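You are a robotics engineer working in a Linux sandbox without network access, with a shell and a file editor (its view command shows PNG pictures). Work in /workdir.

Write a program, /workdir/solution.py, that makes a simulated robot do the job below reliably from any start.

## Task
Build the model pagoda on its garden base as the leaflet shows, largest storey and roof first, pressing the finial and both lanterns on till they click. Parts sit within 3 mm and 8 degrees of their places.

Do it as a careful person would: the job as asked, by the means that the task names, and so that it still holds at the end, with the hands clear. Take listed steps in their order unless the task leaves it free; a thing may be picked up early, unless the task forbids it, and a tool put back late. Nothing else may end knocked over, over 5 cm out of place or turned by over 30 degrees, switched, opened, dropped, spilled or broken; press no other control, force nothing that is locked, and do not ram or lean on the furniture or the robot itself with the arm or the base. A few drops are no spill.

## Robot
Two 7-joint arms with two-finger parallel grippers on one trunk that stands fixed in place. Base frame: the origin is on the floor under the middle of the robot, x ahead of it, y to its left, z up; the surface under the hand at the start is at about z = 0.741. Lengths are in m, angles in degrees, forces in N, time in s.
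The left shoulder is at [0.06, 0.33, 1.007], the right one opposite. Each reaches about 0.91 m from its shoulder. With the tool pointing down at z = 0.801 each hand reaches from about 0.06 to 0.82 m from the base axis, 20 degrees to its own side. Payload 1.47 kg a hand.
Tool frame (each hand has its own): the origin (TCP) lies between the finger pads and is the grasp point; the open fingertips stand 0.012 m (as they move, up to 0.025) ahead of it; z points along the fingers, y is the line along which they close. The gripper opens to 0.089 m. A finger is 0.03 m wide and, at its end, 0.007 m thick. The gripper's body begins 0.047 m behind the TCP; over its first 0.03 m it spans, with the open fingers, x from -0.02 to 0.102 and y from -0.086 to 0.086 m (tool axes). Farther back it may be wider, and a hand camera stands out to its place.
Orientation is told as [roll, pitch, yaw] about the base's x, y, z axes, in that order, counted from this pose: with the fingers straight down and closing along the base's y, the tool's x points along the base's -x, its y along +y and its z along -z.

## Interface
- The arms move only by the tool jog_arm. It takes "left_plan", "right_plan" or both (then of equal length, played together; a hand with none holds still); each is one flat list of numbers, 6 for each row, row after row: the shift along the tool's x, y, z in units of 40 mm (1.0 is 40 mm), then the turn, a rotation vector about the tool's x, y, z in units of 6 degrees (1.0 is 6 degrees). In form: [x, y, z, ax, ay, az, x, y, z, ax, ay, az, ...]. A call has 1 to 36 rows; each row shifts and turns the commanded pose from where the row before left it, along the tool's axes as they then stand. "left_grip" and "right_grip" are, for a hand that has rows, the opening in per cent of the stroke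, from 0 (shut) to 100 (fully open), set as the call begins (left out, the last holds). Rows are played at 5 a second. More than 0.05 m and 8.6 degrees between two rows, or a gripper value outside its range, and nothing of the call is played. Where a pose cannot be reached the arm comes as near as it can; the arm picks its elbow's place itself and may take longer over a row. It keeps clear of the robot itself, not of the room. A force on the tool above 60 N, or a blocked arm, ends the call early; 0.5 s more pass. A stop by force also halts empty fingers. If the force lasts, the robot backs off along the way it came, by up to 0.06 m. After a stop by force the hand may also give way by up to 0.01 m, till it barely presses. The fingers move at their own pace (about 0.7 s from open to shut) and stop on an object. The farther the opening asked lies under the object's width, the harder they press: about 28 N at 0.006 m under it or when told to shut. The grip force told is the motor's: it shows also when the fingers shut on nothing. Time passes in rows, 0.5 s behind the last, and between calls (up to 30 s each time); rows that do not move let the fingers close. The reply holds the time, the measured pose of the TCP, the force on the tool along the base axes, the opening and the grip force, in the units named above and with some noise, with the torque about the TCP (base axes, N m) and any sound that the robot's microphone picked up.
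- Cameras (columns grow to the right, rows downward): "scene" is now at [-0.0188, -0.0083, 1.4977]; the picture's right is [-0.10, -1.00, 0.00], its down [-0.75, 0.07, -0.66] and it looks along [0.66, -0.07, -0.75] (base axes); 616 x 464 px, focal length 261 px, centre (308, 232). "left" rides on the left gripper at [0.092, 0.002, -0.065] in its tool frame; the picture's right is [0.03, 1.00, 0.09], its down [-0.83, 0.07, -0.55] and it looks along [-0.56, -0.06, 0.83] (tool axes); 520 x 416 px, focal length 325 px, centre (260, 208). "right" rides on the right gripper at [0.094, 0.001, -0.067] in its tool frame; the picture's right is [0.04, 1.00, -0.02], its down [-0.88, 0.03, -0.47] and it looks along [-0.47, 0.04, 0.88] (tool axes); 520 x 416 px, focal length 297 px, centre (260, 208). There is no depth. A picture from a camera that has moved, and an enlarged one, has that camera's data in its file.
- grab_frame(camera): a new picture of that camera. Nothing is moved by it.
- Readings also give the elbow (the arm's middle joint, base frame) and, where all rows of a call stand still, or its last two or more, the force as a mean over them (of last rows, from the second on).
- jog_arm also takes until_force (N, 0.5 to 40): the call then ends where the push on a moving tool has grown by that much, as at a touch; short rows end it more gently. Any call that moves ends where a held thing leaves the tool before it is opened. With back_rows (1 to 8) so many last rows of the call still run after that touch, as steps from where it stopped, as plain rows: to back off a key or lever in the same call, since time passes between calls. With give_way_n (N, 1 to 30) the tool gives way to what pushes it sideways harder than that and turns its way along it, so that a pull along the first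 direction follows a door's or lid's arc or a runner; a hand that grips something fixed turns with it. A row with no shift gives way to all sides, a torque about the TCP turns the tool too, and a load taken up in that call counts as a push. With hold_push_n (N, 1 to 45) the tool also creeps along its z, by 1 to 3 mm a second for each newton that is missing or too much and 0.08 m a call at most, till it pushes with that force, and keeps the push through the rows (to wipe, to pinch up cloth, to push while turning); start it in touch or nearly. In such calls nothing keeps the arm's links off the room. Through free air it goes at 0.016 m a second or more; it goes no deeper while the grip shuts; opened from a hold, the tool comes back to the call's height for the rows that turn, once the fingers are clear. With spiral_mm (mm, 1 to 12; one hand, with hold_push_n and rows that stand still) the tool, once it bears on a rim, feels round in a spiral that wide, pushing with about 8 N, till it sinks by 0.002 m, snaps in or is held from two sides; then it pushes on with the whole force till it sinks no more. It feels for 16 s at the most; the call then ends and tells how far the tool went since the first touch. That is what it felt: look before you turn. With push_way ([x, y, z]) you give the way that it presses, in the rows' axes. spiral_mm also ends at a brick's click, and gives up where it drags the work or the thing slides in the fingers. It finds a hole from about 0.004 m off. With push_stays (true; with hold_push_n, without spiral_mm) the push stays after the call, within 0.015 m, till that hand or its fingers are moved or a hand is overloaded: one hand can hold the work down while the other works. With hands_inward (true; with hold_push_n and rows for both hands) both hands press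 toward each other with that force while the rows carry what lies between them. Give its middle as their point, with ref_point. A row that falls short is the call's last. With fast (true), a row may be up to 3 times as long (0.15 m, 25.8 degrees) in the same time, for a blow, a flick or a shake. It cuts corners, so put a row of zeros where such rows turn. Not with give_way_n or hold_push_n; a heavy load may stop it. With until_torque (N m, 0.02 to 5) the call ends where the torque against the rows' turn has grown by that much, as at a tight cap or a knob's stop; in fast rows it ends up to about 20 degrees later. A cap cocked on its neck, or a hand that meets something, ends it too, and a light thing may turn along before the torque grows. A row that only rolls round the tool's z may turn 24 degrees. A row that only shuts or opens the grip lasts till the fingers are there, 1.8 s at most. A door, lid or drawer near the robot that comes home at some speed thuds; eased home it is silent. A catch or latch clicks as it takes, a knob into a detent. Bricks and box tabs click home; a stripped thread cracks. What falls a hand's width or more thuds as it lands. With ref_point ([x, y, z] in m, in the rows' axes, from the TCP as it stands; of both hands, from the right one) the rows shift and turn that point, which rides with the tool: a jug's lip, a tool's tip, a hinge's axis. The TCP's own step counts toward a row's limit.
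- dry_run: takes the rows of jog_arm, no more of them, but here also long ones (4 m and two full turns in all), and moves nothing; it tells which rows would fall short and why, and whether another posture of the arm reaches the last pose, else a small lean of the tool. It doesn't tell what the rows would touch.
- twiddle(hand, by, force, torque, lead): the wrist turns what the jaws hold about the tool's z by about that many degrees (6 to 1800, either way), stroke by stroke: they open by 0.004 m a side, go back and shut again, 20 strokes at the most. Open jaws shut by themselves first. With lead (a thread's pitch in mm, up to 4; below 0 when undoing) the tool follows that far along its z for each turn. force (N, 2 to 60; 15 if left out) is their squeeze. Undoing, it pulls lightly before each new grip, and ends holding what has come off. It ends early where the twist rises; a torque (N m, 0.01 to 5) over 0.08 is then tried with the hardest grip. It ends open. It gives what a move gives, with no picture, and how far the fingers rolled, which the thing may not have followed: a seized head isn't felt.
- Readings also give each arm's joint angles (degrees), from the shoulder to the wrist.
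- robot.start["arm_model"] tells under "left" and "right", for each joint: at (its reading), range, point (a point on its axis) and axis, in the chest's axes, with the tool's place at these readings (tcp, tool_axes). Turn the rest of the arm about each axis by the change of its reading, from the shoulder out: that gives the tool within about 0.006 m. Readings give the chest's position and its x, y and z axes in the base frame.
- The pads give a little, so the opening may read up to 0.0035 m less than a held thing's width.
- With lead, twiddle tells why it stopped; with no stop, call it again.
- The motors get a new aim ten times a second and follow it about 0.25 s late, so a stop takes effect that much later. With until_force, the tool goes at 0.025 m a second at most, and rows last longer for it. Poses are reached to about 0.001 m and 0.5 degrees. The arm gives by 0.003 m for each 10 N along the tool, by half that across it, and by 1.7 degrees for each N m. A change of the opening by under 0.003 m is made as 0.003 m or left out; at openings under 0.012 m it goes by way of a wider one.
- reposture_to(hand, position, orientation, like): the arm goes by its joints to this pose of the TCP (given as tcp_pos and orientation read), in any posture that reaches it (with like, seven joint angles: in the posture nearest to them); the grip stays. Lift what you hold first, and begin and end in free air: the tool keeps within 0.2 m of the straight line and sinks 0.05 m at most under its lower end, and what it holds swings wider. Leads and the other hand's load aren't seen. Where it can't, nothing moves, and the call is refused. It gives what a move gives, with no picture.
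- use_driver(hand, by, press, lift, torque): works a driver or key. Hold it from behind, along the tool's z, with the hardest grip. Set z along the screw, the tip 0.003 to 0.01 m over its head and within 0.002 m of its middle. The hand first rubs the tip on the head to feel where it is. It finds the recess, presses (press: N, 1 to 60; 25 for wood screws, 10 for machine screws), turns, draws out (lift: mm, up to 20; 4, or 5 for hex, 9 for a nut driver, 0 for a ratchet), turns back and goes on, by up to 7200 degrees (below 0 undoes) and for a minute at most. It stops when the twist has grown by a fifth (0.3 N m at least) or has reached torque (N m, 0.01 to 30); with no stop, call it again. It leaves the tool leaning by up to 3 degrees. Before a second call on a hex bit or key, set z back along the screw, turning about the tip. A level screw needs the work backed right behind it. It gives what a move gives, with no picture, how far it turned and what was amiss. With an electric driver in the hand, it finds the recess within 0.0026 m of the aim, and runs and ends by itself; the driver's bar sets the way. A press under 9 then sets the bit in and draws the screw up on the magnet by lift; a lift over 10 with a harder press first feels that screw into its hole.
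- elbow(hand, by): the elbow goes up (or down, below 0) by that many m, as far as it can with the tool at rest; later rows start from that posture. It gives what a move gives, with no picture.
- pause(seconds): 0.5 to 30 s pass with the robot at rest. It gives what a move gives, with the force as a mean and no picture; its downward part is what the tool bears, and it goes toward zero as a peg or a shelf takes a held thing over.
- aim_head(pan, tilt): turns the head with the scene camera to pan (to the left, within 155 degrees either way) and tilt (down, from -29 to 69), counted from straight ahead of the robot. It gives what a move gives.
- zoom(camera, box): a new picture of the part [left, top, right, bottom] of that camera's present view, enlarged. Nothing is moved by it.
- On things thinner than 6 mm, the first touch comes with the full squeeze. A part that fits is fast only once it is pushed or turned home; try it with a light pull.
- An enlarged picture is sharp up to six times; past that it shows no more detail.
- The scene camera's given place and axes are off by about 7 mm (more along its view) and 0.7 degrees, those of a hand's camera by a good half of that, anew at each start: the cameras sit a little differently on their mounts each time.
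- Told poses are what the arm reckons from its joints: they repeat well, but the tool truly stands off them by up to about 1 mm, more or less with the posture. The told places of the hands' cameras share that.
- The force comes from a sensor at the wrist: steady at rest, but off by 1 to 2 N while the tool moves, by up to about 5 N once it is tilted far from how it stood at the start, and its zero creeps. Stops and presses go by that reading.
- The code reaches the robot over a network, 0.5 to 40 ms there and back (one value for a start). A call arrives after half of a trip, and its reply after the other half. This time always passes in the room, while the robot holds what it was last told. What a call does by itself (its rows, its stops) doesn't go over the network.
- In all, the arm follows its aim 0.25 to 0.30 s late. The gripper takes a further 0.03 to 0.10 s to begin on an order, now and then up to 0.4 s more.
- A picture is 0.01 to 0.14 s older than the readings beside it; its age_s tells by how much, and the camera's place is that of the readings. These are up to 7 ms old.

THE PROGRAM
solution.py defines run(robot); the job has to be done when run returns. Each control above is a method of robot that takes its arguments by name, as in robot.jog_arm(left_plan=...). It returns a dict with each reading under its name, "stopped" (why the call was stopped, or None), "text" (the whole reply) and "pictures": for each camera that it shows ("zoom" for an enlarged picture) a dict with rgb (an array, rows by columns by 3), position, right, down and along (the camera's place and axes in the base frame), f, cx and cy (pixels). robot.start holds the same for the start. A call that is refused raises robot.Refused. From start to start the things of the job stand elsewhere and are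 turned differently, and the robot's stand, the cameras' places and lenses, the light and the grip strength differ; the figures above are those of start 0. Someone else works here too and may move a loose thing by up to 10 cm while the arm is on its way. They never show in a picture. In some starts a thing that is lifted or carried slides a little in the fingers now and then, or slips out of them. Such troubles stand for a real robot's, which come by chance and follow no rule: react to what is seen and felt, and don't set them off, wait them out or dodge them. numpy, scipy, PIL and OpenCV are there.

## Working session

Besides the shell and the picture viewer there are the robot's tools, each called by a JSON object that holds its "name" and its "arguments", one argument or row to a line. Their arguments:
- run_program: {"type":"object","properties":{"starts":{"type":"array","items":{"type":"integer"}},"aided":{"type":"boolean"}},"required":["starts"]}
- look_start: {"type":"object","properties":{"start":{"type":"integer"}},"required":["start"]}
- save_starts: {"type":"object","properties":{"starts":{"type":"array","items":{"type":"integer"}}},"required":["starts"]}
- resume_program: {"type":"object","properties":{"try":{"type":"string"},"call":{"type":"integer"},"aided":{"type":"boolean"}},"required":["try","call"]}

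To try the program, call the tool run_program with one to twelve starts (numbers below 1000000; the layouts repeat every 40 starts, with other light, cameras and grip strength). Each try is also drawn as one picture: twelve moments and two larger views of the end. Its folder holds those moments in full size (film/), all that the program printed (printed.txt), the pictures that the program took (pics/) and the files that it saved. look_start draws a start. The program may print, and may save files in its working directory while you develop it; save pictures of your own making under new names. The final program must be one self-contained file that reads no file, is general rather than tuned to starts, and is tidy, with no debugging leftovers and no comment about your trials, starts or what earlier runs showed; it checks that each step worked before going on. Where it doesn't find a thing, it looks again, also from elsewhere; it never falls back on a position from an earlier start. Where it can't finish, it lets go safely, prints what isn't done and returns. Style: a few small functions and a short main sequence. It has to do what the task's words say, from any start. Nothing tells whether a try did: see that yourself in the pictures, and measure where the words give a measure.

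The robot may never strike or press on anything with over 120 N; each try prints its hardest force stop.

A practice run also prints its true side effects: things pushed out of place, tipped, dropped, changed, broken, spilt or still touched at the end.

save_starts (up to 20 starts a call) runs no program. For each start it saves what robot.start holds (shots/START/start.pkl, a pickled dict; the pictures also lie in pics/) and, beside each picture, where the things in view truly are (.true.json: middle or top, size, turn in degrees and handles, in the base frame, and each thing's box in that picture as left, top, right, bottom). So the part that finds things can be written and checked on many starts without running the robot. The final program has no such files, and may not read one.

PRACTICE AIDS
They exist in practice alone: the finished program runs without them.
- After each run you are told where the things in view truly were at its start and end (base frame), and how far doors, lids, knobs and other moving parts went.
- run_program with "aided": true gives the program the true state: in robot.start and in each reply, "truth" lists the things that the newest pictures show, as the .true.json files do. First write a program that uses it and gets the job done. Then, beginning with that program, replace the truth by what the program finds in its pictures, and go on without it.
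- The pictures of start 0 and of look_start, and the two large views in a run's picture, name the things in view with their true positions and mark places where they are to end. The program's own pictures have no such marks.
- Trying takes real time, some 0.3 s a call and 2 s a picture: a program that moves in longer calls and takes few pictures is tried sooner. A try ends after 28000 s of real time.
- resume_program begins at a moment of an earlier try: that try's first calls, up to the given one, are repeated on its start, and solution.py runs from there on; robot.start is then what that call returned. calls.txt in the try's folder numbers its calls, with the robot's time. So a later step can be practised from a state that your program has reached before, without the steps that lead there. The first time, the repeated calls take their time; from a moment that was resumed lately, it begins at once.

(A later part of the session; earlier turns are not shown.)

```bash
cd /workdir && cat src/d_kinematics.py src/e_robot.py
```

```text
# ---------------------------------------------------------------- arm kinematics

def attitude(heading, tilt=0.0):
    """Tool axes with the camera's side toward the heading and the fingers leaning that way from straight down."""
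    return turn("z", heading) @ turn("y", -tilt) @ turn("x", 180)


class Kinematics:
    """Forward and inverse kinematics of one arm, for many postures at a time (degrees)."""

    def __init__(self, model, chest):
        self.axes = unit(np.array(model["axis"]) @ chest[:3, :3].T)
        self.points = apply(chest, model["point"])
        self.tool = chest @ frame(model["tcp"], Rotation.from_matrix(np.array(model["tool_axes"]).T).as_matrix())
        self.points, self.axes, self.tool = (v[0] for v in self.chain(-np.array([model["at"]])))
        self.sense = np.sign(self.axes[0, 2])
        self.low = np.maximum(np.array(model["range"])[:, 0] + 6, [-110, -70, -75, 32, -100, -86, -180])
        self.high = np.minimum(np.array(model["range"])[:, 1] - 6, [110, 110, 75, 168, 100, 125, 180])

    def chain(self, joints):
        """Places and axes of the joints, and the tool's pose."""
        pose, points, axes = np.tile(np.eye(4), (len(joints), 1, 1)), [], []
        for axis, point, angles in zip(self.axes, self.points, np.radians(joints).T):
            points.append(pose[:, :3, :3] @ point + pose[:, :3, 3])
            axes.append(pose[:, :3, :3] @ axis)
            step = np.tile(np.eye(4), (len(joints), 1, 1))
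            step[:, :3, :3] = Rotation.from_rotvec(angles[:, None] * axis).as_matrix()
            step[:, :3, 3] = point - step[:, :3, :3] @ point
            pose = pose @ step
        return np.stack(points, 1), np.stack(axes, 1), pose @ self.tool

    def easy_posture(self, poses):
        """A posture with the elbow up and the wrist untwisted that roughly suits each pose."""
        reach = poses[:, :3, 3] - 0.25 * poses[:, :3, 2] - self.points[0]
        outward = np.degrees(np.arctan2(reach[:, 1], reach[:, 0]))
        heading = np.degrees(np.arctan2(poses[:, 0, 1], -poses[:, 1, 1]))
        lean = np.degrees(np.arctan2((poses[:, :2, 2] * unit(reach[:, :2])).sum(1), -poses[:, 2, 2]))
        joints = np.tile([0.0, 25, 0, 90, 0, 65, 0], (len(poses), 1))
        joints[:, 0], joints[:, 6] = self.sense * outward, self.sense * wrap(outward - heading)
        joints[:, 5] -= lean
        return joints

    def solve(self, poses, seeds=None):
        """Postures that reach the poses, and whether each does."""
        poses = np.array(poses)
        wished = self.easy_posture(poses) if seeds is None else np.array(np.broadcast_to(seeds, (len(poses), 7)))
        joints, stiffness = np.clip(wished, self.low, self.high), np.array([0.5, 0, 1, 0, 0.6, 0, 0])
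        for pull in [3e-3] * 10 + [3e-4] * 6 + [0] * 8:
            points, axes, tool = self.chain(joints)
            turns = Rotation.from_matrix(poses[:, :3, :3] @ tool[:, :3, :3].transpose(0, 2, 1)).as_rotvec()
            miss = np.c_[poses[:, :3, 3] - tool[:, :3, 3], 0.3 * turns]
            jacobian = np.concatenate([np.cross(axes, tool[:, None, :3, 3] - points), 0.3 * axes], 2)
            excess = (joints - np.clip(joints, self.low + 14, self.high - 14)) * np.eye(7)[6]
            springs = pull * (stiffness + 1 / 3 + 30 * (excess != 0)) + 2e-5
            normal = jacobian @ jacobian.transpose(0, 2, 1) + springs[..., None] * np.eye(7)
            drive = jacobian @ miss[..., None] + pull * np.radians(stiffness * (wished - joints) - 30 * excess)[..., None]
            step = np.degrees(np.linalg.solve(normal, drive)[..., 0])
            joints = np.clip(joints + step / np.maximum(1, np.abs(step).max(1, keepdims=True) / 25),
                             self.low, self.high)
        return joints, np.linalg.norm(miss, axis=1) < 0.5 * MM

    def link_boxes(self, joints):
        """Boxes round the upper arm, the elbow and the forearm, and the tool's pose."""
        points, axes, tool = self.chain(joints)
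        axes, boxes = axes * np.sign(self.axes.sum(1))[:, None], []
        for at, along, hinge, size in ((2, 2, 3, box(65, 80, (-330, 0))), (3, 4, 3, box((-130, 65), 105, 70)),
                                       (5, 4, 5, box(50, 70, (-342, 45)))):
            pose = np.tile(np.eye(4), (len(tool), 1, 1))
            pose[:, :3] = np.stack([np.cross(axes[:, hinge], axes[:, along]), axes[:, hinge], axes[:, along],
                                    points[:, at]], 2)
            boxes.append(pose @ size)
        return np.stack(boxes, 1), tool

    def room(self, joints):
        """How far each joint is from its limits; the elbow's last degrees hardly add to the reach."""
        return np.minimum(joints - self.low - (0, 0, 0, 9, 0, 0, 0), self.high - joints)

    def strain(self, joints):
        """How awkward postures are: near a joint's limit, or with the wrist twisted."""
        return 0.6 * np.exp(-self.room(joints) / 8).sum(1) + (joints[:, 4] / 130) ** 2 + (joints[:, 6] / 230) ** 2


def fingertips(width):
    """How far the fingertips stand ahead of the TCP at this opening."""
    return np.sqrt(0.055 ** 2 - (width / 2 - 0.009) ** 2) - 0.03004


@functools.cache
def hand_boxes(width):
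    """The fingers, gripper, camera and wrist in the tool frame."""
    y, tip = width / 2 / MM, fingertips(width) / MM
    finger = [(15.5, y, y + 7.2, tip - 41, tip), (8.5, y + 7, y + 13.5, tip - 41, tip - 6),
              (15, y + 1, y + 19, tip - 54, tip - 39), (12, y + 13, y + 34, -48, tip - 48),
              (13, y + 28, min(88, y + 50), -75, tip - 57)]
    body = [box(24, 54, (-75, -45)), box(33, 55, (-115, -72)), box(46, 52, (-295, -112)),
            box((-62, -30), 24, (-124, -79)), box((72, 115), 19, (-104, -61)), box((30, 80), 9, (-132, -86))]
    return np.array([box(x, (side * a, side * b), (c, d)) for x, a, b, c, d in finger for side in (-1, 1)] + body)
# ---------------------------------------------------------------- the robot

def camera_pose(picture):
    axes = np.c_[picture["right"], picture["down"], picture["along"]]
    return frame(picture["position"], Rotation.from_matrix(axes).as_matrix())


class Rig:
    """The robot with its latest readings, and the things known to be round it."""

    def __init__(self, robot):
        self.robot, self.readings, self.moved, self.clicked = robot, dict(robot.start), 0.0, False
        self.desk = self.base = self.mat = self.holder = self.leaflet = None
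        self.things, self.parts, self.built = [], [], []
        self.doubted, self.unfound, self.last_seen = [], [], {}
        self.arms = [Arm(self, hand) for hand in HANDS]
        self.head = Camera(self, "scene")

    def call(self, control, **arguments):
        try:
            reply = getattr(self.robot, control)(**arguments)
        except self.robot.Refused as refusal:
            raise Trouble(f"{control} was refused: {refusal}") from None
        self.readings.update(reply)
        heard = str(reply.get("heard"))
        self.clicked = (self.clicked or "snap" in heard or "click" in heard) and "pop" not in heard
        if control == "reposture_to":
            self.moved = reply["t"]
        for arm in self.arms:
            if arm.load:
                arm.load.pose = arm.pose @ arm.hold
        return reply

    def loose(self):
        return [part for part in self.parts if part.pose is not None and part not in self.built]

    def standing(self):
        return [self.base, self.holder, *self.built, *self.loose()]

    def forget(self, part):
        """Drops a part's pose; the arms keep off that spot till the part is found again."""
        self.last_seen[part], part.pose = part.at(part.pose), None

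    def obstacles(self, without=()):
        """Boxes round the known things; the pillar, which topples at a touch, gets a wider berth while it is loose."""
        known = [self.last_seen.get(thing) if thing.pose is None else thing for thing in self.things if thing not in without]
        boxes = [thing.pose @ thing.boxes * ((1.6, 1.6, 1, 1) if thing.long and thing not in self.built else 1)
                 for thing in known if thing]
        return np.concatenate(boxes if self.built or self.loose() else boxes + [self.base.pose @ unexplored()])


class Camera:
    def __init__(self, rig, name):
        self.rig, self.name, self.correction = rig, name, np.eye(4)
        self.green, self.grey_by_green = np.array([60, 100, 85]), np.array([2.2, 1.42, 1.6])
        self.first = rig.readings["pictures"][name]
        self.size = np.array(np.shape(self.first["rgb"])[1::-1])

    def view(self, picture):
        covers = box_faces(np.concatenate([arm.boxes() for arm in self.rig.arms]))
        return View(np.asarray(picture["rgb"], np.uint8), camera_pose(picture) @ self.correction, picture["f"],
                    np.array([picture["cx"], picture["cy"]]) - 0.5, self.green * self.grey_by_green, covers)

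    def enlarged(self, whole, corner, size):
        """An enlarged picture, with its colours brought into line with the whole view's."""
        left, top, right, bottom = (int(v) for v in np.round(np.r_[corner, corner + size]))
        picture = self.rig.call("zoom", camera=self.name, box=[left, top, right, bottom])["pictures"]["zoom"]
        gain = (whole.rgb[top:bottom, left:right].mean((0, 1)) + 1) / (np.mean(picture["rgb"], (0, 1)) + 1)
        return {**picture, "rgb": np.minimum(picture["rgb"] * gain, 255)}

    def whole(self):
        if self.rig.readings["t"] < self.rig.moved + 0.4:
            self.rig.call("pause", seconds=0.5)
        picture = self.rig.call("grab_frame", camera=self.name)["pictures"][self.name]
        rgb = np.asarray(picture["rgb"])[::4, ::4]
        if greenish(rgb).mean() > 0.03:
            self.green = np.median(rgb[greenish(rgb)], 0) + 1
        return self.view(picture)

    def doubled(self):
        """The whole view, put together from four enlarged quarters."""
        whole, half = self.whole(), self.size / 2
        rows = [[self.enlarged(whole, half * (u, v), half) for u in (0, 1)] for v in (0, 1)]
        return self.view({**rows[0][0], "rgb": np.vstack([np.hstack([p["rgb"] for p in row]) for row in rows])})

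    def close_up(self, whole, point, radius):
        """An enlarged view of what the present whole view shows within a radius of the point."""
        size = self.size * np.clip(2.2 * radius / whole.pixel_size(point) / self.size[1], 1 / 6, 1)
        return self.view(self.enlarged(whole, np.clip(whole.project(point) - size / 2, 0, self.size - size), size))


class Arm:
    def __init__(self, rig, hand):
        self.rig, self.hand, self.camera = rig, hand, Camera(rig, hand)
        chest = frame(rig.readings["chest position"], np.array(rig.readings["chest axes"]).T)
        self.kinematics = Kinematics(rig.readings["arm_model"][hand], chest)
        self.side = np.sign(self.kinematics.points[0, 1])
        self.home = frame(self.kinematics.points[0] + (0.3, 0.07 * self.side, 0.1)) @ attitude(0)
        self.home_posture = self.kinematics.solve([self.home])[0][0]
        self.mount = inverse(self.pose) @ camera_pose(self.camera.first)
        self.aim, self.load, self.hold = self.pose, None, None

    def reading(self, name):
        return np.array(self.rig.readings[f"{self.hand}_{name}"])

    @property
    def pose(self):
        axes = Rotation.from_euler("xyz", self.reading("orientation"), degrees=True).as_matrix()
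        return frame(self.reading("tcp_pos"), axes) @ turn("y", 180)

    @property
    def width(self):
        return float(self.reading("width"))

    @property
    def eye(self):
        return (self.pose @ self.mount)[:3, 3]

    @property
    def other(self):
        return next(arm for arm in self.rig.arms if arm is not self)

    def outward(self, point):
        return bearing(point - self.kinematics.points[0])

    def carried_boxes(self):
        boxes = hand_boxes(self.width)
        return np.concatenate([boxes, self.hold @ self.load.boxes]) if self.load else boxes

    def boxes(self):
        links = self.kinematics.link_boxes([self.reading("joint angles")])[0][0]
        return np.concatenate([links, self.pose @ hand_boxes(self.width)])

    def gaps(self, postures, keep_off=()):
        """For each posture, the gap between each obstacle and the arm with its load; and the tool's pose."""
        links, tools = self.kinematics.link_boxes(postures)
        moving = np.concatenate([links, tools[:, None] @ self.carried_boxes()], 1)
        return np.c_[clearances(moving, self.rig.obstacles([self.load]), 35 * MM),
                     clearances(moving, np.array([*self.other.boxes(), *keep_off]), 55 * MM) - 20 * MM], tools

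    def effort(self, poses, fixed):
        """How awkward it is to reach each pose, with the other arm at home; infinite if it cannot be done."""
        postures, reached = self.kinematics.solve(poses)
        links, tools = self.kinematics.link_boxes(postures)
        parked = self.other.kinematics.link_boxes([self.other.home_posture])[0][0]
        reached &= (self.kinematics.room(postures).min(1) > 4) & (clearances(links, fixed).min(1) > 15 * MM)
        reached &= clearances(np.concatenate([links, tools[:, None] @ hand_boxes(0)[-4:]], 1),
                              np.concatenate([parked, self.other.home @ hand_boxes(OPEN)]), 0.05).min(1) > 0.04
        return np.where(reached, self.kinematics.strain(postures), np.inf)

    def route(self, goal, posture):
        """Poses and postures by which the joints can go to the goal without coming near anything."""
        nodes = [(self.pose, self.reading("joint angles")), (goal, posture)]
        for pose, seed in nodes[:2]:
            exits = [shift(-back, 0, up) @ pose for back in (0, 0.1, 0.2) for up in (0.04, 0.1, 0.2, 0.3)]
            exits += [shift(0, aside, 0.1) @ pose for aside in (-0.12, 0.12)]
            nodes += [node[:2] for node in zip(exits, *self.kinematics.solve(exits, seed)) if node[2]]
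        nodes.append((self.home, self.home_posture))
        end_gaps, ends = self.gaps([nodes[0][1], posture])

        def length(a, b):
            return apart(nodes[a][0], nodes[b][0])[0] + 0.003 * np.abs(nodes[a][1] - nodes[b][1]).max()

        @functools.cache
        def leeway(a, b):
            """What share of the wished margin is kept between two nodes; near the ends less is wished."""
            gaps, tools = self.gaps(np.linspace(nodes[a][1], nodes[b][1], 2 + int(length(a, b) / 0.012)))
            away = np.linalg.norm(tools[:, None, :2, 3] - ends[:, :2, 3], axis=2)[..., None]
            margin = min(12 * MM + 0.04 * length(a, b), 34 * MM)
            wished = np.minimum(margin, (end_gaps - 1.5 * MM + 0.15 * away).min(1))
            return (1 + (gaps - wished) / np.maximum(wished, 4 * MM)).min()

        for least in (1, 0.75, 0.5):
            queue, left = [(0.0, 0.0, [0])], set(range(len(nodes)))
            while queue:
                _, cost, path = heapq.heappop(queue)
                if path[-1] in left and (len(path) == 1 or leeway(*path[-2:]) >= least):
                    if path[-1] == 1:
                        DBG('  tight route', least) if least < 1 else 0
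                        return [nodes[k] for k in path[1:]]
                    left.remove(path[-1])
                    for k in left:
                        onward = cost + length(path[-1], k) + 0.05
                        heapq.heappush(queue, (onward + length(k, 1), onward, path + [k]))
        raise Trouble(f"the {self.hand} arm finds no free way")

    def travel(self, goal, detours=3):
        """Goes to a pose through free air; where the robot picks another posture on the way, the rest is planned anew."""
        postures, reached = self.kinematics.solve([goal])
        if not reached[0]:
            raise Trouble(f"the {self.hand} arm cannot reach there")
        if np.any(np.greater(apart(self.pose, goal), (2 * MM, 1))):
            for pose, posture in self.route(goal, postures[0]):
                self.reposture(pose, posture)
                if detours and np.abs(posture - self.reading("joint angles")).max() > 17:
                    return self.travel(goal, detours - 1)

    def retire(self):
        self.travel(self.home)

    def reposture(self, pose, posture):
        """Goes by the joints, in stages short enough to leave the robot no other posture or path to choose."""
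        now = self.reading("joint angles")
        postures = np.linspace(now, posture, 3 + int(np.abs(posture - now).max() / 2.5))
        path = self.kinematics.chain(postures)[2]
        way = path[:, :3, 3] - path[0, :3, 3]
        swing, sag = np.linalg.norm(np.cross(way, unit(way[-1])), axis=1).max(), min(0, way[-1, 2]) - way[:, 2].min()
        if swing > 0.16 or sag > 0.03 or np.abs(posture - now).max() > (100 if posture[5] > -20 and posture[1] > -55 else 19):
            self.reposture(path[len(path) // 2], postures[len(path) // 2])
            return self.reposture(pose, posture)
        angles = Rotation.from_matrix((pose @ turn("y", 180.001))[:3, :3]).as_euler("xyz", degrees=True)
        try:
            stopped = self.rig.call("reposture_to", hand=self.hand, position=pose[:3, 3].tolist(),
                                    orientation=angles.tolist(), like=posture.tolist())["stopped"]
            self.note_aim(pose, stopped)
        except Trouble:
            DBG('refused', self.hand, pose, now, posture, __import__('sys').exc_info()[1])
            stopped = self.follow([*path[1:-1], pose, pose])
        DBG('OTHER POSTURE', now, posture, self.reading("joint angles")) if np.abs(posture - self.reading("joint angles")).max() > 17 else 0
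        if np.any(np.greater(apart(self.pose, pose), (5 * MM, 2))):
            raise Trouble(f"the {self.hand} arm did not get where it should: {stopped}")

    def note_aim(self, goal, stopped):
        """Keeps track of the commanded pose, from which the next rows count."""
        self.aim = self.pose if stopped or apart(goal, self.pose)[0] > 2 * MM else goal

    def follow(self, poses, **options):
        """Leads the tool through these poses, one a row; tells why it was stopped, if it was."""
        for k in range(0, len(poses), 36):
            stretch = poses[k:k + 36]
            rows = np.array([untwist(inverse(a) @ b) for a, b in zip([self.aim] + stretch, stretch)])
            options[f"{self.hand}_plan"] = (rows / np.repeat([40 * MM, np.radians(6)], 3)).ravel().tolist()
            stopped = self.rig.call("jog_arm", **options)["stopped"]
            self.note_aim(stretch[-1], stopped)
            if stopped:
                return stopped
        return None

    def slide(self, goal, step=20 * MM, rest=0, **options):
        """Goes straight to a pose in rows of this length, then rests for some rows."""
        distance, degrees = apart(self.aim, goal)
        count = int(np.ceil(max(distance / step, degrees / 4, 1)))
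        return self.follow([blend(self.aim, goal, min(1, (k + 1) / count)) for k in range(count + rest)], **options)

    def grip(self, width):
        self.slide(self.aim, rest=1, **{f"{self.hand}_grip": float(np.clip(width / OPEN * 100, 0, 100))})

    def looking_at(self, point, tool, distance, below=0.0):
        """The pose with these tool axes from which the camera sees the point so far below its picture's middle."""
        return frame(point - apply(tool @ self.mount @ turn("x", -below), UP * distance)) @ tool

    def faces(self, point):
        """Whether the point lies near and in front of the hand's camera."""
        seen = apply(inverse(self.pose @ self.mount), point)
        return bool(0 < seen[2] < 0.45 and np.abs(seen[:2]).max() < 0.75 * seen[2])

    def within_reach(self, poses, keep_off=()):
        """Those of the poses that the arm can take up with room to spare."""
        postures, reached = self.kinematics.solve(poses)
        easy = np.flatnonzero(reached & (self.kinematics.strain(postures) < 0.7))
        return [poses[k] for k in easy[self.gaps(postures, keep_off)[0][easy].min(1) >= 25 * MM]]

    def headroom(self, pose):
        """The narrowest gap on the joints' straight way to a pose."""
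        way = np.linspace(self.reading("joint angles"), self.kinematics.solve([pose])[0][0], 8)
        return self.gaps(way[2:])[0].min()
```

```bash
cd /workdir && cat src/i_plan.py src/i_rescue.py
```

```text
# ---------------------------------------------------------------- where parts go and how to hold them

HOVER = 25 * MM
AWKWARD, HARD = 6, 8      # costs of a move


@dataclass
class Place:
    """Where a part is to go."""
    support: Thing
    offset: np.ndarray      # the part's pose in the support's frame
    entry: float = 0.0      # how far above that it first meets anything
    guide: Thing = None     # what it meets there, if not the support
    clicks: bool = False
    drop: float = 0.0       # how far above its seat it is let go
    slant: float = 0.0      # how much its way down leans toward the front
    gap: float = 5 * MM     # how far above the entry it is lined up, so as to be well seen

    def pose(self, height=0.0):
        pose = level(self.support.pose) @ shift(-self.slant * max(0, height - self.entry), 0, height) @ self.offset
        if self.guide:
            pose[:2, 3] += (self.guide.top() - pose[:3, 3])[:2] * np.clip(height / self.entry, 0, 1)
        return pose


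def places(rig):
    """The place of each part in the model."""
    base, mm = rig.base, rig.base.mm
    left, right, steps, *tower, pole, cap, spire, tip = rig.parts
    return {left: Place(base, shift(-81.5 * mm, 48 * mm, 13.44 * mm), 5.8 * mm, clicks=True, drop=1.5 * mm),
            right: Place(base, shift(-81.5 * mm, -48 * mm, 13.44 * mm), 5.8 * mm, clicks=True, drop=1.5 * mm),
            steps: Place(base, shift(-47.3 * mm, 0, 9.1 * mm), 3.6 * mm, drop=1 * mm, slant=0.16, gap=HOVER),
            **{part: Place(below, shift(z=below.shape.seat * mm), below.shape.entry * mm)
               for below, part in zip([base] + tower, tower)},
            pole: Place(base, shift(z=13.44 * mm), 209 * mm, tower[-2], drop=2 * mm, gap=HOVER),
            cap: Place(tower[-1], shift(z=tower[-1].shape.seat * mm), 58.5 * mm, pole, drop=7.5 * mm),
            spire: Place(cap, shift(z=cap.shape.seat * mm), 47 * mm, pole, drop=2.5 * mm),
            tip: Place(spire, shift(z=(spire.shape.seat + 2) * mm), 6.6 * mm, pole, clicks=True, drop=2 * mm)}


def shallowness(inset):
    """The cost of a hold that reaches only so far in from the pads' edges: a slight slide would end it."""
    return np.interp(inset / MM, (2, 9), (1, 0))


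class Grips:
    """The ways to hold a part: tool poses in its frame, by turn about its axis and by kind of grip."""

    def __init__(self, part):
        self.part, self.turns, kinds = part, np.arange(0, 360, min(part.shape.period, 180)), []
        for group, (band, pitch) in enumerate(itertools.product(part.shape.bands, range(-120, 121, 10))):
            width, length, low, high = np.array(band[:4]) * part.mm
            spots = np.stack(np.meshgrid(np.linspace(-0.47, 0.47, 15) * length, 0,
                                         np.linspace(-0.47, 0.47, 15) * (high - low)), -1).reshape(-1, 3)
            side, _, ahead = apply(inverse(attitude(0, pitch)), spots).T
            middle = (band[4:] or [np.eye(4)])[0] @ shift(z=(low + high) / 2)
            pads = max(1, max(length, 12 * MM) * (high - low) / (30 * 12 * MM ** 2))
            for aside, depth in itertools.product(np.arange(-12, 13, 4) * MM, np.r_[-8:0:2, 0:6, 6:19:2] * MM):
                inset = np.minimum(depth - ahead, 15 * MM - np.abs(side - aside))
                cover = np.clip(inset / (3 * MM) - 0.25, 0, 1)
                if cover.max() > 0.5 and cover.mean() * pads > 0.04:
                    weakness = 0.4 / min(cover.mean() * pads, 1) ** 0.8 + abs(cover @ spots[:, 0]) / cover.sum() / 0.01
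                    weakness += abs(aside) / 0.05 + ((pitch - 10) / 100) ** 2 + shallowness(inset.max())
                    tool = middle @ attitude(0, pitch) @ shift(aside, 0, depth - fingertips(width))
                    kinds.append((tool, width, weakness, group))
        hands = np.array([tool @ hand_boxes(width + 4 * MM) for tool, width, _, _ in kinds])
        kinds = itertools.compress(kinds, clearances(hands, part.boxes, MM).min(1) > 0.3 * MM)
        tools, self.widths, self.weakness, groups = map(np.array, zip(*kinds))
        self.tools = np.array([turn("z", degrees) @ tools for degrees in self.turns])
        _, self.leaders, self.groups = np.unique(groups, return_index=True, return_inverse=True)

    def costs(self, rig, pose, rise):
        """How ill each arm, turn and kind of grip suits the part at this pose and up to so far above it."""
        tools, fixed = pose @ self.tools, rig.obstacles([self.part])
        leaders = tools[:, self.leaders].reshape(-1, 4, 4)
        costs = np.array([(arm.effort(leaders, fixed) + arm.effort(shift(z=rise) @ leaders, fixed)) / 2
                          for arm in rig.arms]).reshape(2, len(tools), -1)[..., self.groups]
        turns, kinds = np.nonzero(np.isfinite(costs).any(0))
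        costs[:, turns, kinds] += crowding(tools[turns, kinds], self.widths[kinds], 2.5 * MM, fixed)
        return costs


def backed_off(tools, distance):
    """Tool poses after rising so far, at first with the fingers sliding along what lies between them."""
    slide, tools = unit(UP - tools[..., 2:3, 1] * tools[..., :3, 1]), tools.copy()
    tools[..., :3, 3] += UP * distance + (slide - UP) * min(distance, 15 * MM)
    return tools


def gaps_on_the_way(tools, widths, gap, fixed):
    """How near each obstacle is to the hand on its way down to each pose, with the fingers on a part or opened by a gap."""
    hands = np.array([np.concatenate([hand_boxes(round(width + 2 * more, 4)), hand_boxes(round(width, 4))[:2]])
                      for width, more, _ in np.broadcast(widths, gap, tools[:, 0, 0])]).reshape(-1, 18, 4, 4)
    gaps = np.full((len(tools), len(fixed)), 10 * MM)
    for rise, spare in np.array([(0, 0), (12, 0), (30, 4), (60, 4)]) * MM:
        free = gaps.min(1) > -2 * MM
        moving = backed_off(tools[free], rise)[:, None] @ hands[free]
        gaps[free] = np.minimum(gaps[free], clearances(moving, fixed, 10 * MM + spare) - spare)
    return gaps


def crowding(tools, widths, gap, fixed):
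    gaps = gaps_on_the_way(tools, widths, gap, fixed)
    return np.where(gaps.min(1) < 0.3 * MM, np.inf, 1.5 * ((1 - gaps / (10 * MM)) ** 4).sum(1))


@dataclass
class Move:
    """A part's way from where it lies to a place."""
    cost: float
    part: Thing
    arm: Arm
    tool: np.ndarray        # in the part's frame
    width: float
    place: Place = None
    push: np.ndarray = None


def cheapest(moves):
    return min(moves, key=lambda move: move.cost, default=Move(np.inf, None, None, None, 0))


def best_move(rig, grips, pose, taking, leaving, place):
    """The cheapest grip that serves for both taking a part from a pose and leaving it at a place."""
    turns = grips.turns - grips.turns[:, None]
    unlike = np.where(turns % grips.part.shape.period, np.inf, 0)[..., None]
    moves = []
    for arm, costs in zip(rig.arms, taking[:, :, None] + leaving[:, None] + unlike + grips.weakness):
        take, leave, kind = np.unravel_index(np.argsort(costs, axis=None)[:150], costs.shape)
        ends = np.r_[shift(z=2 * HOVER) @ pose @ grips.tools[take, kind],
                     place.pose(place.entry + HOVER) @ grips.tools[leave, kind]]
        costs = costs[take, leave, kind] + 0.1 * arm.effort(ends, rig.obstacles(rig.parts)).reshape(2, -1).sum(0)
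        k = costs.argmin()
        moves.append(Move(costs[k], grips.part, arm, grips.tools[take[k], kind[k]], grips.widths[kind[k]],
                          replace(place, offset=place.offset @ turn("z", turns[take[k], leave[k]]))))
    return cheapest(moves)


def free_spots(rig, part, shunned=()):
    """Up to three spots of the mat, in its frame, where a part has room to rest."""
    spots = np.stack(np.meshgrid(np.arange(-0.08, 0.081, 0.02), np.arange(-0.34, 0.341, 0.02), 0), -1).reshape(-1, 3)
    posts = np.array([rig.mat.pose @ frame(spot) @ box(1, 1, (5, 100)) for spot in spots])[:, None]
    room = clearances(posts, np.array([*rig.obstacles([rig.desk, rig.mat]), *shunned]), 0.09).min(1) - np.abs(spots) @ (0.1, 0.03, 0)
    for _ in range(3):
        spot = spots[room.argmax()]
        if room.max() > 0.8 * part.radius:
            yield spot
        room[np.linalg.norm(spots - spot, axis=1) < 0.08] = -1


def plan(rig, part, place):
    """The next move toward getting a part to its place: straight there, or by way of the mat and a better grip."""
    grips = Grips(part)
    taking, leaving = grips.costs(rig, part.pose, 2 * HOVER), grips.costs(rig, place.pose(place.drop), place.entry + HOVER)
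    moves = [best_move(rig, grips, part.pose, taking, leaving, place)]
    DBG('  plan', part.name, moves[0].cost, (taking + grips.weakness).min((1, 2)), (leaving + grips.weakness).min((1, 2)))
    if moves[0].cost > AWKWARD and np.isfinite(taking).any() and not part.long:
        for spot, rest in itertools.product(free_spots(rig, part), part.shape.rests[:2]):
            for yaw in unlike_yaws(part, rest, 90):
                stop = Place(rig.mat, resting(part, spot, yaw, rest))
                resting_there = grips.costs(rig, stop.pose(), 2 * HOVER)
                moves.append(best_move(rig, grips, part.pose, taking, resting_there, stop))
                moves[-1].cost += best_move(rig, grips, stop.pose(), resting_there, leaving, place).cost
                DBG('  via', stop.pose(), moves[-1].cost)
    return cheapest(moves)


def plan_press(rig, part):
    """How the edges of the fingers, a little apart, can bear on both sides of a part's point."""
    width, fixed = 6.5 * part.mm, rig.obstacles([part])
    ways = list(itertools.product(range(0, 360, 15), (0, 90, -90), (0, 10, -10, 20, -20)))
    tools = np.array([frame(part.top()) @ attitude(heading, tilt + lean)
                      @ shift(15 * MM * np.sign(tilt), 0, 12 * MM * bool(tilt) - fingertips(width))
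                      for heading, tilt, lean in ways])
    costs = [arm.effort(tools, fixed) + arm.effort(shift(z=2 * HOVER) @ tools, fixed) for arm in rig.arms]
    costs += crowding(shift(z=-6 * MM) @ tools, width, 4 * MM, fixed) + np.abs(ways) @ (0, 0.003, 0.05)
    arm, k = np.unravel_index(costs.argmin(), costs.shape)
    DBG('  press plan', arm, ways[k], costs.min())
    if np.isinf(costs.min()):
        raise Trouble(f"there is no room to press the {part.name}")
    return Move(costs.min(), part, rig.arms[arm], inverse(part.pose) @ tools[k], width)
# ---------------------------------------------------------------- getting parts out of tight spots

STRIDE = 9 * MM
RANDOM = np.random.default_rng(0)


def by_trial(point, judge):
    """The best of many tool poses with the point between the fingertips, after some rounds of small changes to the good
    ones. The judge tells which of them it keeps, with the room that each leaves, its cost and one more finding."""
    draws, tip = RANDOM.uniform((0, -35, -45, -13, -5, 2), (360, 75, 45, 13, 5, 8), (8000, 6)), shift(z=fingertips(0))
    tools = [frame(point) @ attitude(heading, tilt) @ turn("x", roll) @ frame(np.array(inside) * MM) @ inverse(tip)
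             for heading, tilt, roll, *inside in draws]
    for spread in (2, 1.5, 1.2, 0.9, 0.6, 0.4, 0.2, 0):
        tools, room, costs, findings = judge(np.array(tools))
        costs = costs + np.interp(room / MM, (-50, 1, 4), (102, 1, 0))
        k, *_ = order = np.argsort(costs)
        good = order[np.sort(np.unique(np.round(3 * tools[order, :3, :2]), axis=0, return_index=True)[1])[:int(10 + 60 * spread)]]
        best = costs[k] if room[k] > 0.3 * MM else np.inf, tools[k], findings[k]
        changes = RANDOM.normal(size=(len(good), 25, 6)) * np.repeat([MM, 0.05], 3) * spread * (np.arange(25) > 0)[:, None]
        tools = [tool @ tip @ twist(change) @ inverse(tip) for tool, some in zip(tools[good], changes) for change in some]
    DBG('  trial', best[0], 'room', room[k] * 1000, findings[k] * 1000)
    return best


def best_pinch(rig, part, fixed):
    """Any hold, at two nearly opposite points, that will do to lift a part from among these obstacles."""
    arm, points = nearer_arm(rig, part), np.linspace(*part.points()[part.mesh.edges.T], 16).reshape(-1, 3)
    points = points[np.unique(np.round(points / (1.3 * MM)), axis=0, return_index=True)[1]]

    def centred(tool):
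        x, y, z = apply(inverse(tool), points).T
        inset = np.minimum(15 * MM - np.abs(x), fingertips(min(np.ptp(y), OPEN)) - z)
        low, high = y[inset > -MM].min(initial=-MM), y[inset > -MM].max(initial=MM)
        a, b = ((inset > 1.8 * MM) & (np.abs(y - end) < 0.3 * MM) for end in (low, high))
        skew = np.hypot(x[a, None] - x[b], z[a, None] - z[b]).min(initial=1) / (high - low) + (high - low > OPEN - 15 * MM)
        depth = min(inset[a].max(initial=0), inset[b].max(initial=0))
        return skew, depth, tool @ shift(y=(low + high) / 2), min(high - low, OPEN)

    def judge(tools):
        holds = sorted(map(centred, tools), key=first)
        skews, depths, tools, widths = map(np.array, zip(holds[0], *(hold for hold in holds if hold[0] < 0.3)))
        costs = arm.effort(tools, fixed) + 4 * skews + shallowness(depths)
        return tools, gaps_on_the_way(tools, widths, 2 * MM, fixed).min(1), costs, widths

    cost, tool, width = by_trial(part.centre(), judge)
    return Move(cost, part, arm, inverse(part.pose) @ tool, width)


def plan_fetch(rig, part, shunned=()):
    """How to lift a part out of a tight spot and lay it down on a free one."""
    move, fixed = best_pinch(rig, part, rig.obstacles([part])), rig.obstacles([part])
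    spins = np.array([turn("z", spin) for spin in range(0, 360, part.shape.period)])
    rest = max(part.shape.rests, key=lambda rest: (rest[2] @ spins @ part.pose[2]).max())
    stops = [Place(rig.mat, resting(part, spot, yaw, rest) @ spin, drop=drop * MM)
             for spot in free_spots(rig, part, shunned) for yaw in range(0, 360, 30) for drop in (0, 2, 5)
             for spin in (spins if rest[2, 2] < 1 else spins[:1])]
    if not stops:
        return cheapest([])
    tools = np.array([stop.pose(stop.drop) for stop in stops]) @ move.tool
    costs = move.arm.effort(tools, fixed) + crowding(tools, move.width, 4 * MM, fixed) + [stop.drop / (2 * MM) for stop in stops]
    costs += [apart(stop.pose(), part.pose)[1] / 400 + abs(stop.offset[1, 2]) for stop in stops]
    return replace(move, cost=move.cost + 0.1 * costs.min(), place=stops[costs.argmin()])


def plan_clearing(rig, part):
    """How to lay aside the loose part that is most in the way of getting at this one."""
    others = [other for other in rig.loose() if other is not part and not other.long]
    wish = best_pinch(rig, part, rig.obstacles([part, *others]))
    tool = part.pose @ wish.tool
    gap, other = min([(gaps_on_the_way(tool[None], wish.width, 2 * MM, other.pose @ other.boxes).min(), other)
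                      for other in others], key=first, default=(1, None))
    if gap > 2 * MM:
        return cheapest([])
    move = plan_fetch(rig, other, tool @ hand_boxes(wish.width))
    return replace(move, cost=move.cost + wish.cost + 1)


def gains_along(rig, part, way):
    """How much nearer a part comes to more room with each stride that it can slide this way."""
    fixed, floor = rig.obstacles([part]), rig.mat.pose[2, 3]
    tops, strides = fixed[:, 2, 3] + np.abs(fixed[:, 2, :3]).sum(1), np.array([frame(way * k * STRIDE) for k in range(10)])
    gaps, spots = clearances(strides[:, None] @ part.pose @ part.boxes, fixed, 0.12), part.centre() + strides[:, :3, 3]
    free = (gaps > np.minimum(gaps[0], 4 * MM) - 1.5 * MM)[:, tops > part.centre()[2] - 4 * MM].all(1)
    free &= apply(inverse(rig.mat.pose), spots)[:, 0] > (-0.07 if way[0] < 0.2 else -1)
    near = np.clip(1 - gaps / np.clip(2 * (tops - floor), 0.02, 0.12), 0, 1)[:, tops > floor + MM]
    cramped = (near ** 2).sum(1) + 0.2 * ~on_mat(rig.mat, spots, 0)
    counts = 1 + np.flatnonzero(np.logical_and.accumulate(free[1:]))
    return np.maximum.accumulate(((cramped[0] - cramped[counts]) / counts)[::-1])[::-1] * counts


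def best_shove(rig, part, way, gains):
    """How the shut fingers can come down behind a part and shove it this way, and how far."""
    arm, fixed = nearer_arm(rig, part), rig.obstacles([part])

    def judge(tools):
        x, y, z = ((part.centre() - tools[:, None, :3, 3]) @ tools[:, :3, :3])[:, 0].T
        tools = tools[(np.abs(x) < 13.5 * MM) & (np.abs(y) < 5.5 * MM) & (z < fingertips(0) - 1.5 * MM)]
        starts, touching = frame(way * ((part.points() - part.centre()) @ way).min()) @ tools, np.ones(len(tools), bool)
        while touching.any():
            starts[touching] = frame(-way * 2.5 * MM) @ starts[touching]
            touching[touching] = gaps_on_the_way(starts[touching], 0, 0, part.pose @ part.boxes).min(1) < 0.5 * MM
        rooms = np.tile(gaps_on_the_way(starts, 0, 0, fixed).min(1), (len(gains), 1))
        for k in range(len(gains)):
            going = rooms[k] > (-5 * MM if k < 2 else 0)
            moved = frame(way * (k + 1) * STRIDE) @ starts[going, None] @ hand_boxes(0)
            rooms[k:, going] = np.minimum(rooms[k, going], clearances(moved, fixed, 4 * MM).min(1))
        last = np.maximum((rooms > MM).sum(0) - 1, 1)
        costs = 0.8 + 0.4 / np.maximum(gains[last], 0.01) + arm.effort(tools, fixed)
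        return tools, rooms[last, range(len(last))], costs, np.c_[(starts - tools)[:, :3, 3] @ way, (last + 1) * STRIDE]

    cost, tool, (start, length) = by_trial(part.centre(), judge)
    return Move(cost, part, arm, inverse(part.pose) @ frame(way * start) @ tool, 0, push=way * length)


def plan_nudge(rig, part):
    """The best shove along any of a few unlike ways that promise a part more room."""
    ways, moves = [(rig.mat.pose @ turn("z", degrees))[:3, 0] for degrees in range(0, 360, 15)], []
    for way, gains in sorted(((way, gains_along(rig, part, way)) for way in ways), key=lambda one: -one[1].max(initial=0)):
        if gains[1:].max(initial=0) > 0.1 and len(moves) < 3 and all(angle(way, move.push) > 50 for move in moves):
            moves.append(best_shove(rig, part, way, gains))
    return cheapest(moves)


def plan_rescue(rig, part, mishaps):
    """The next move toward freeing a part; the more often gripping it went wrong, the sooner it is shoved."""
    moves = [plan_fetch(rig, part)]
    moves[0].cost += mishaps
    if moves[0].cost > 1.6:
        moves += [plan_clearing(rig, part), plan_nudge(rig, part)]
    DBG('  rescue', [move.cost for move in moves])
    return cheapest(moves)
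```

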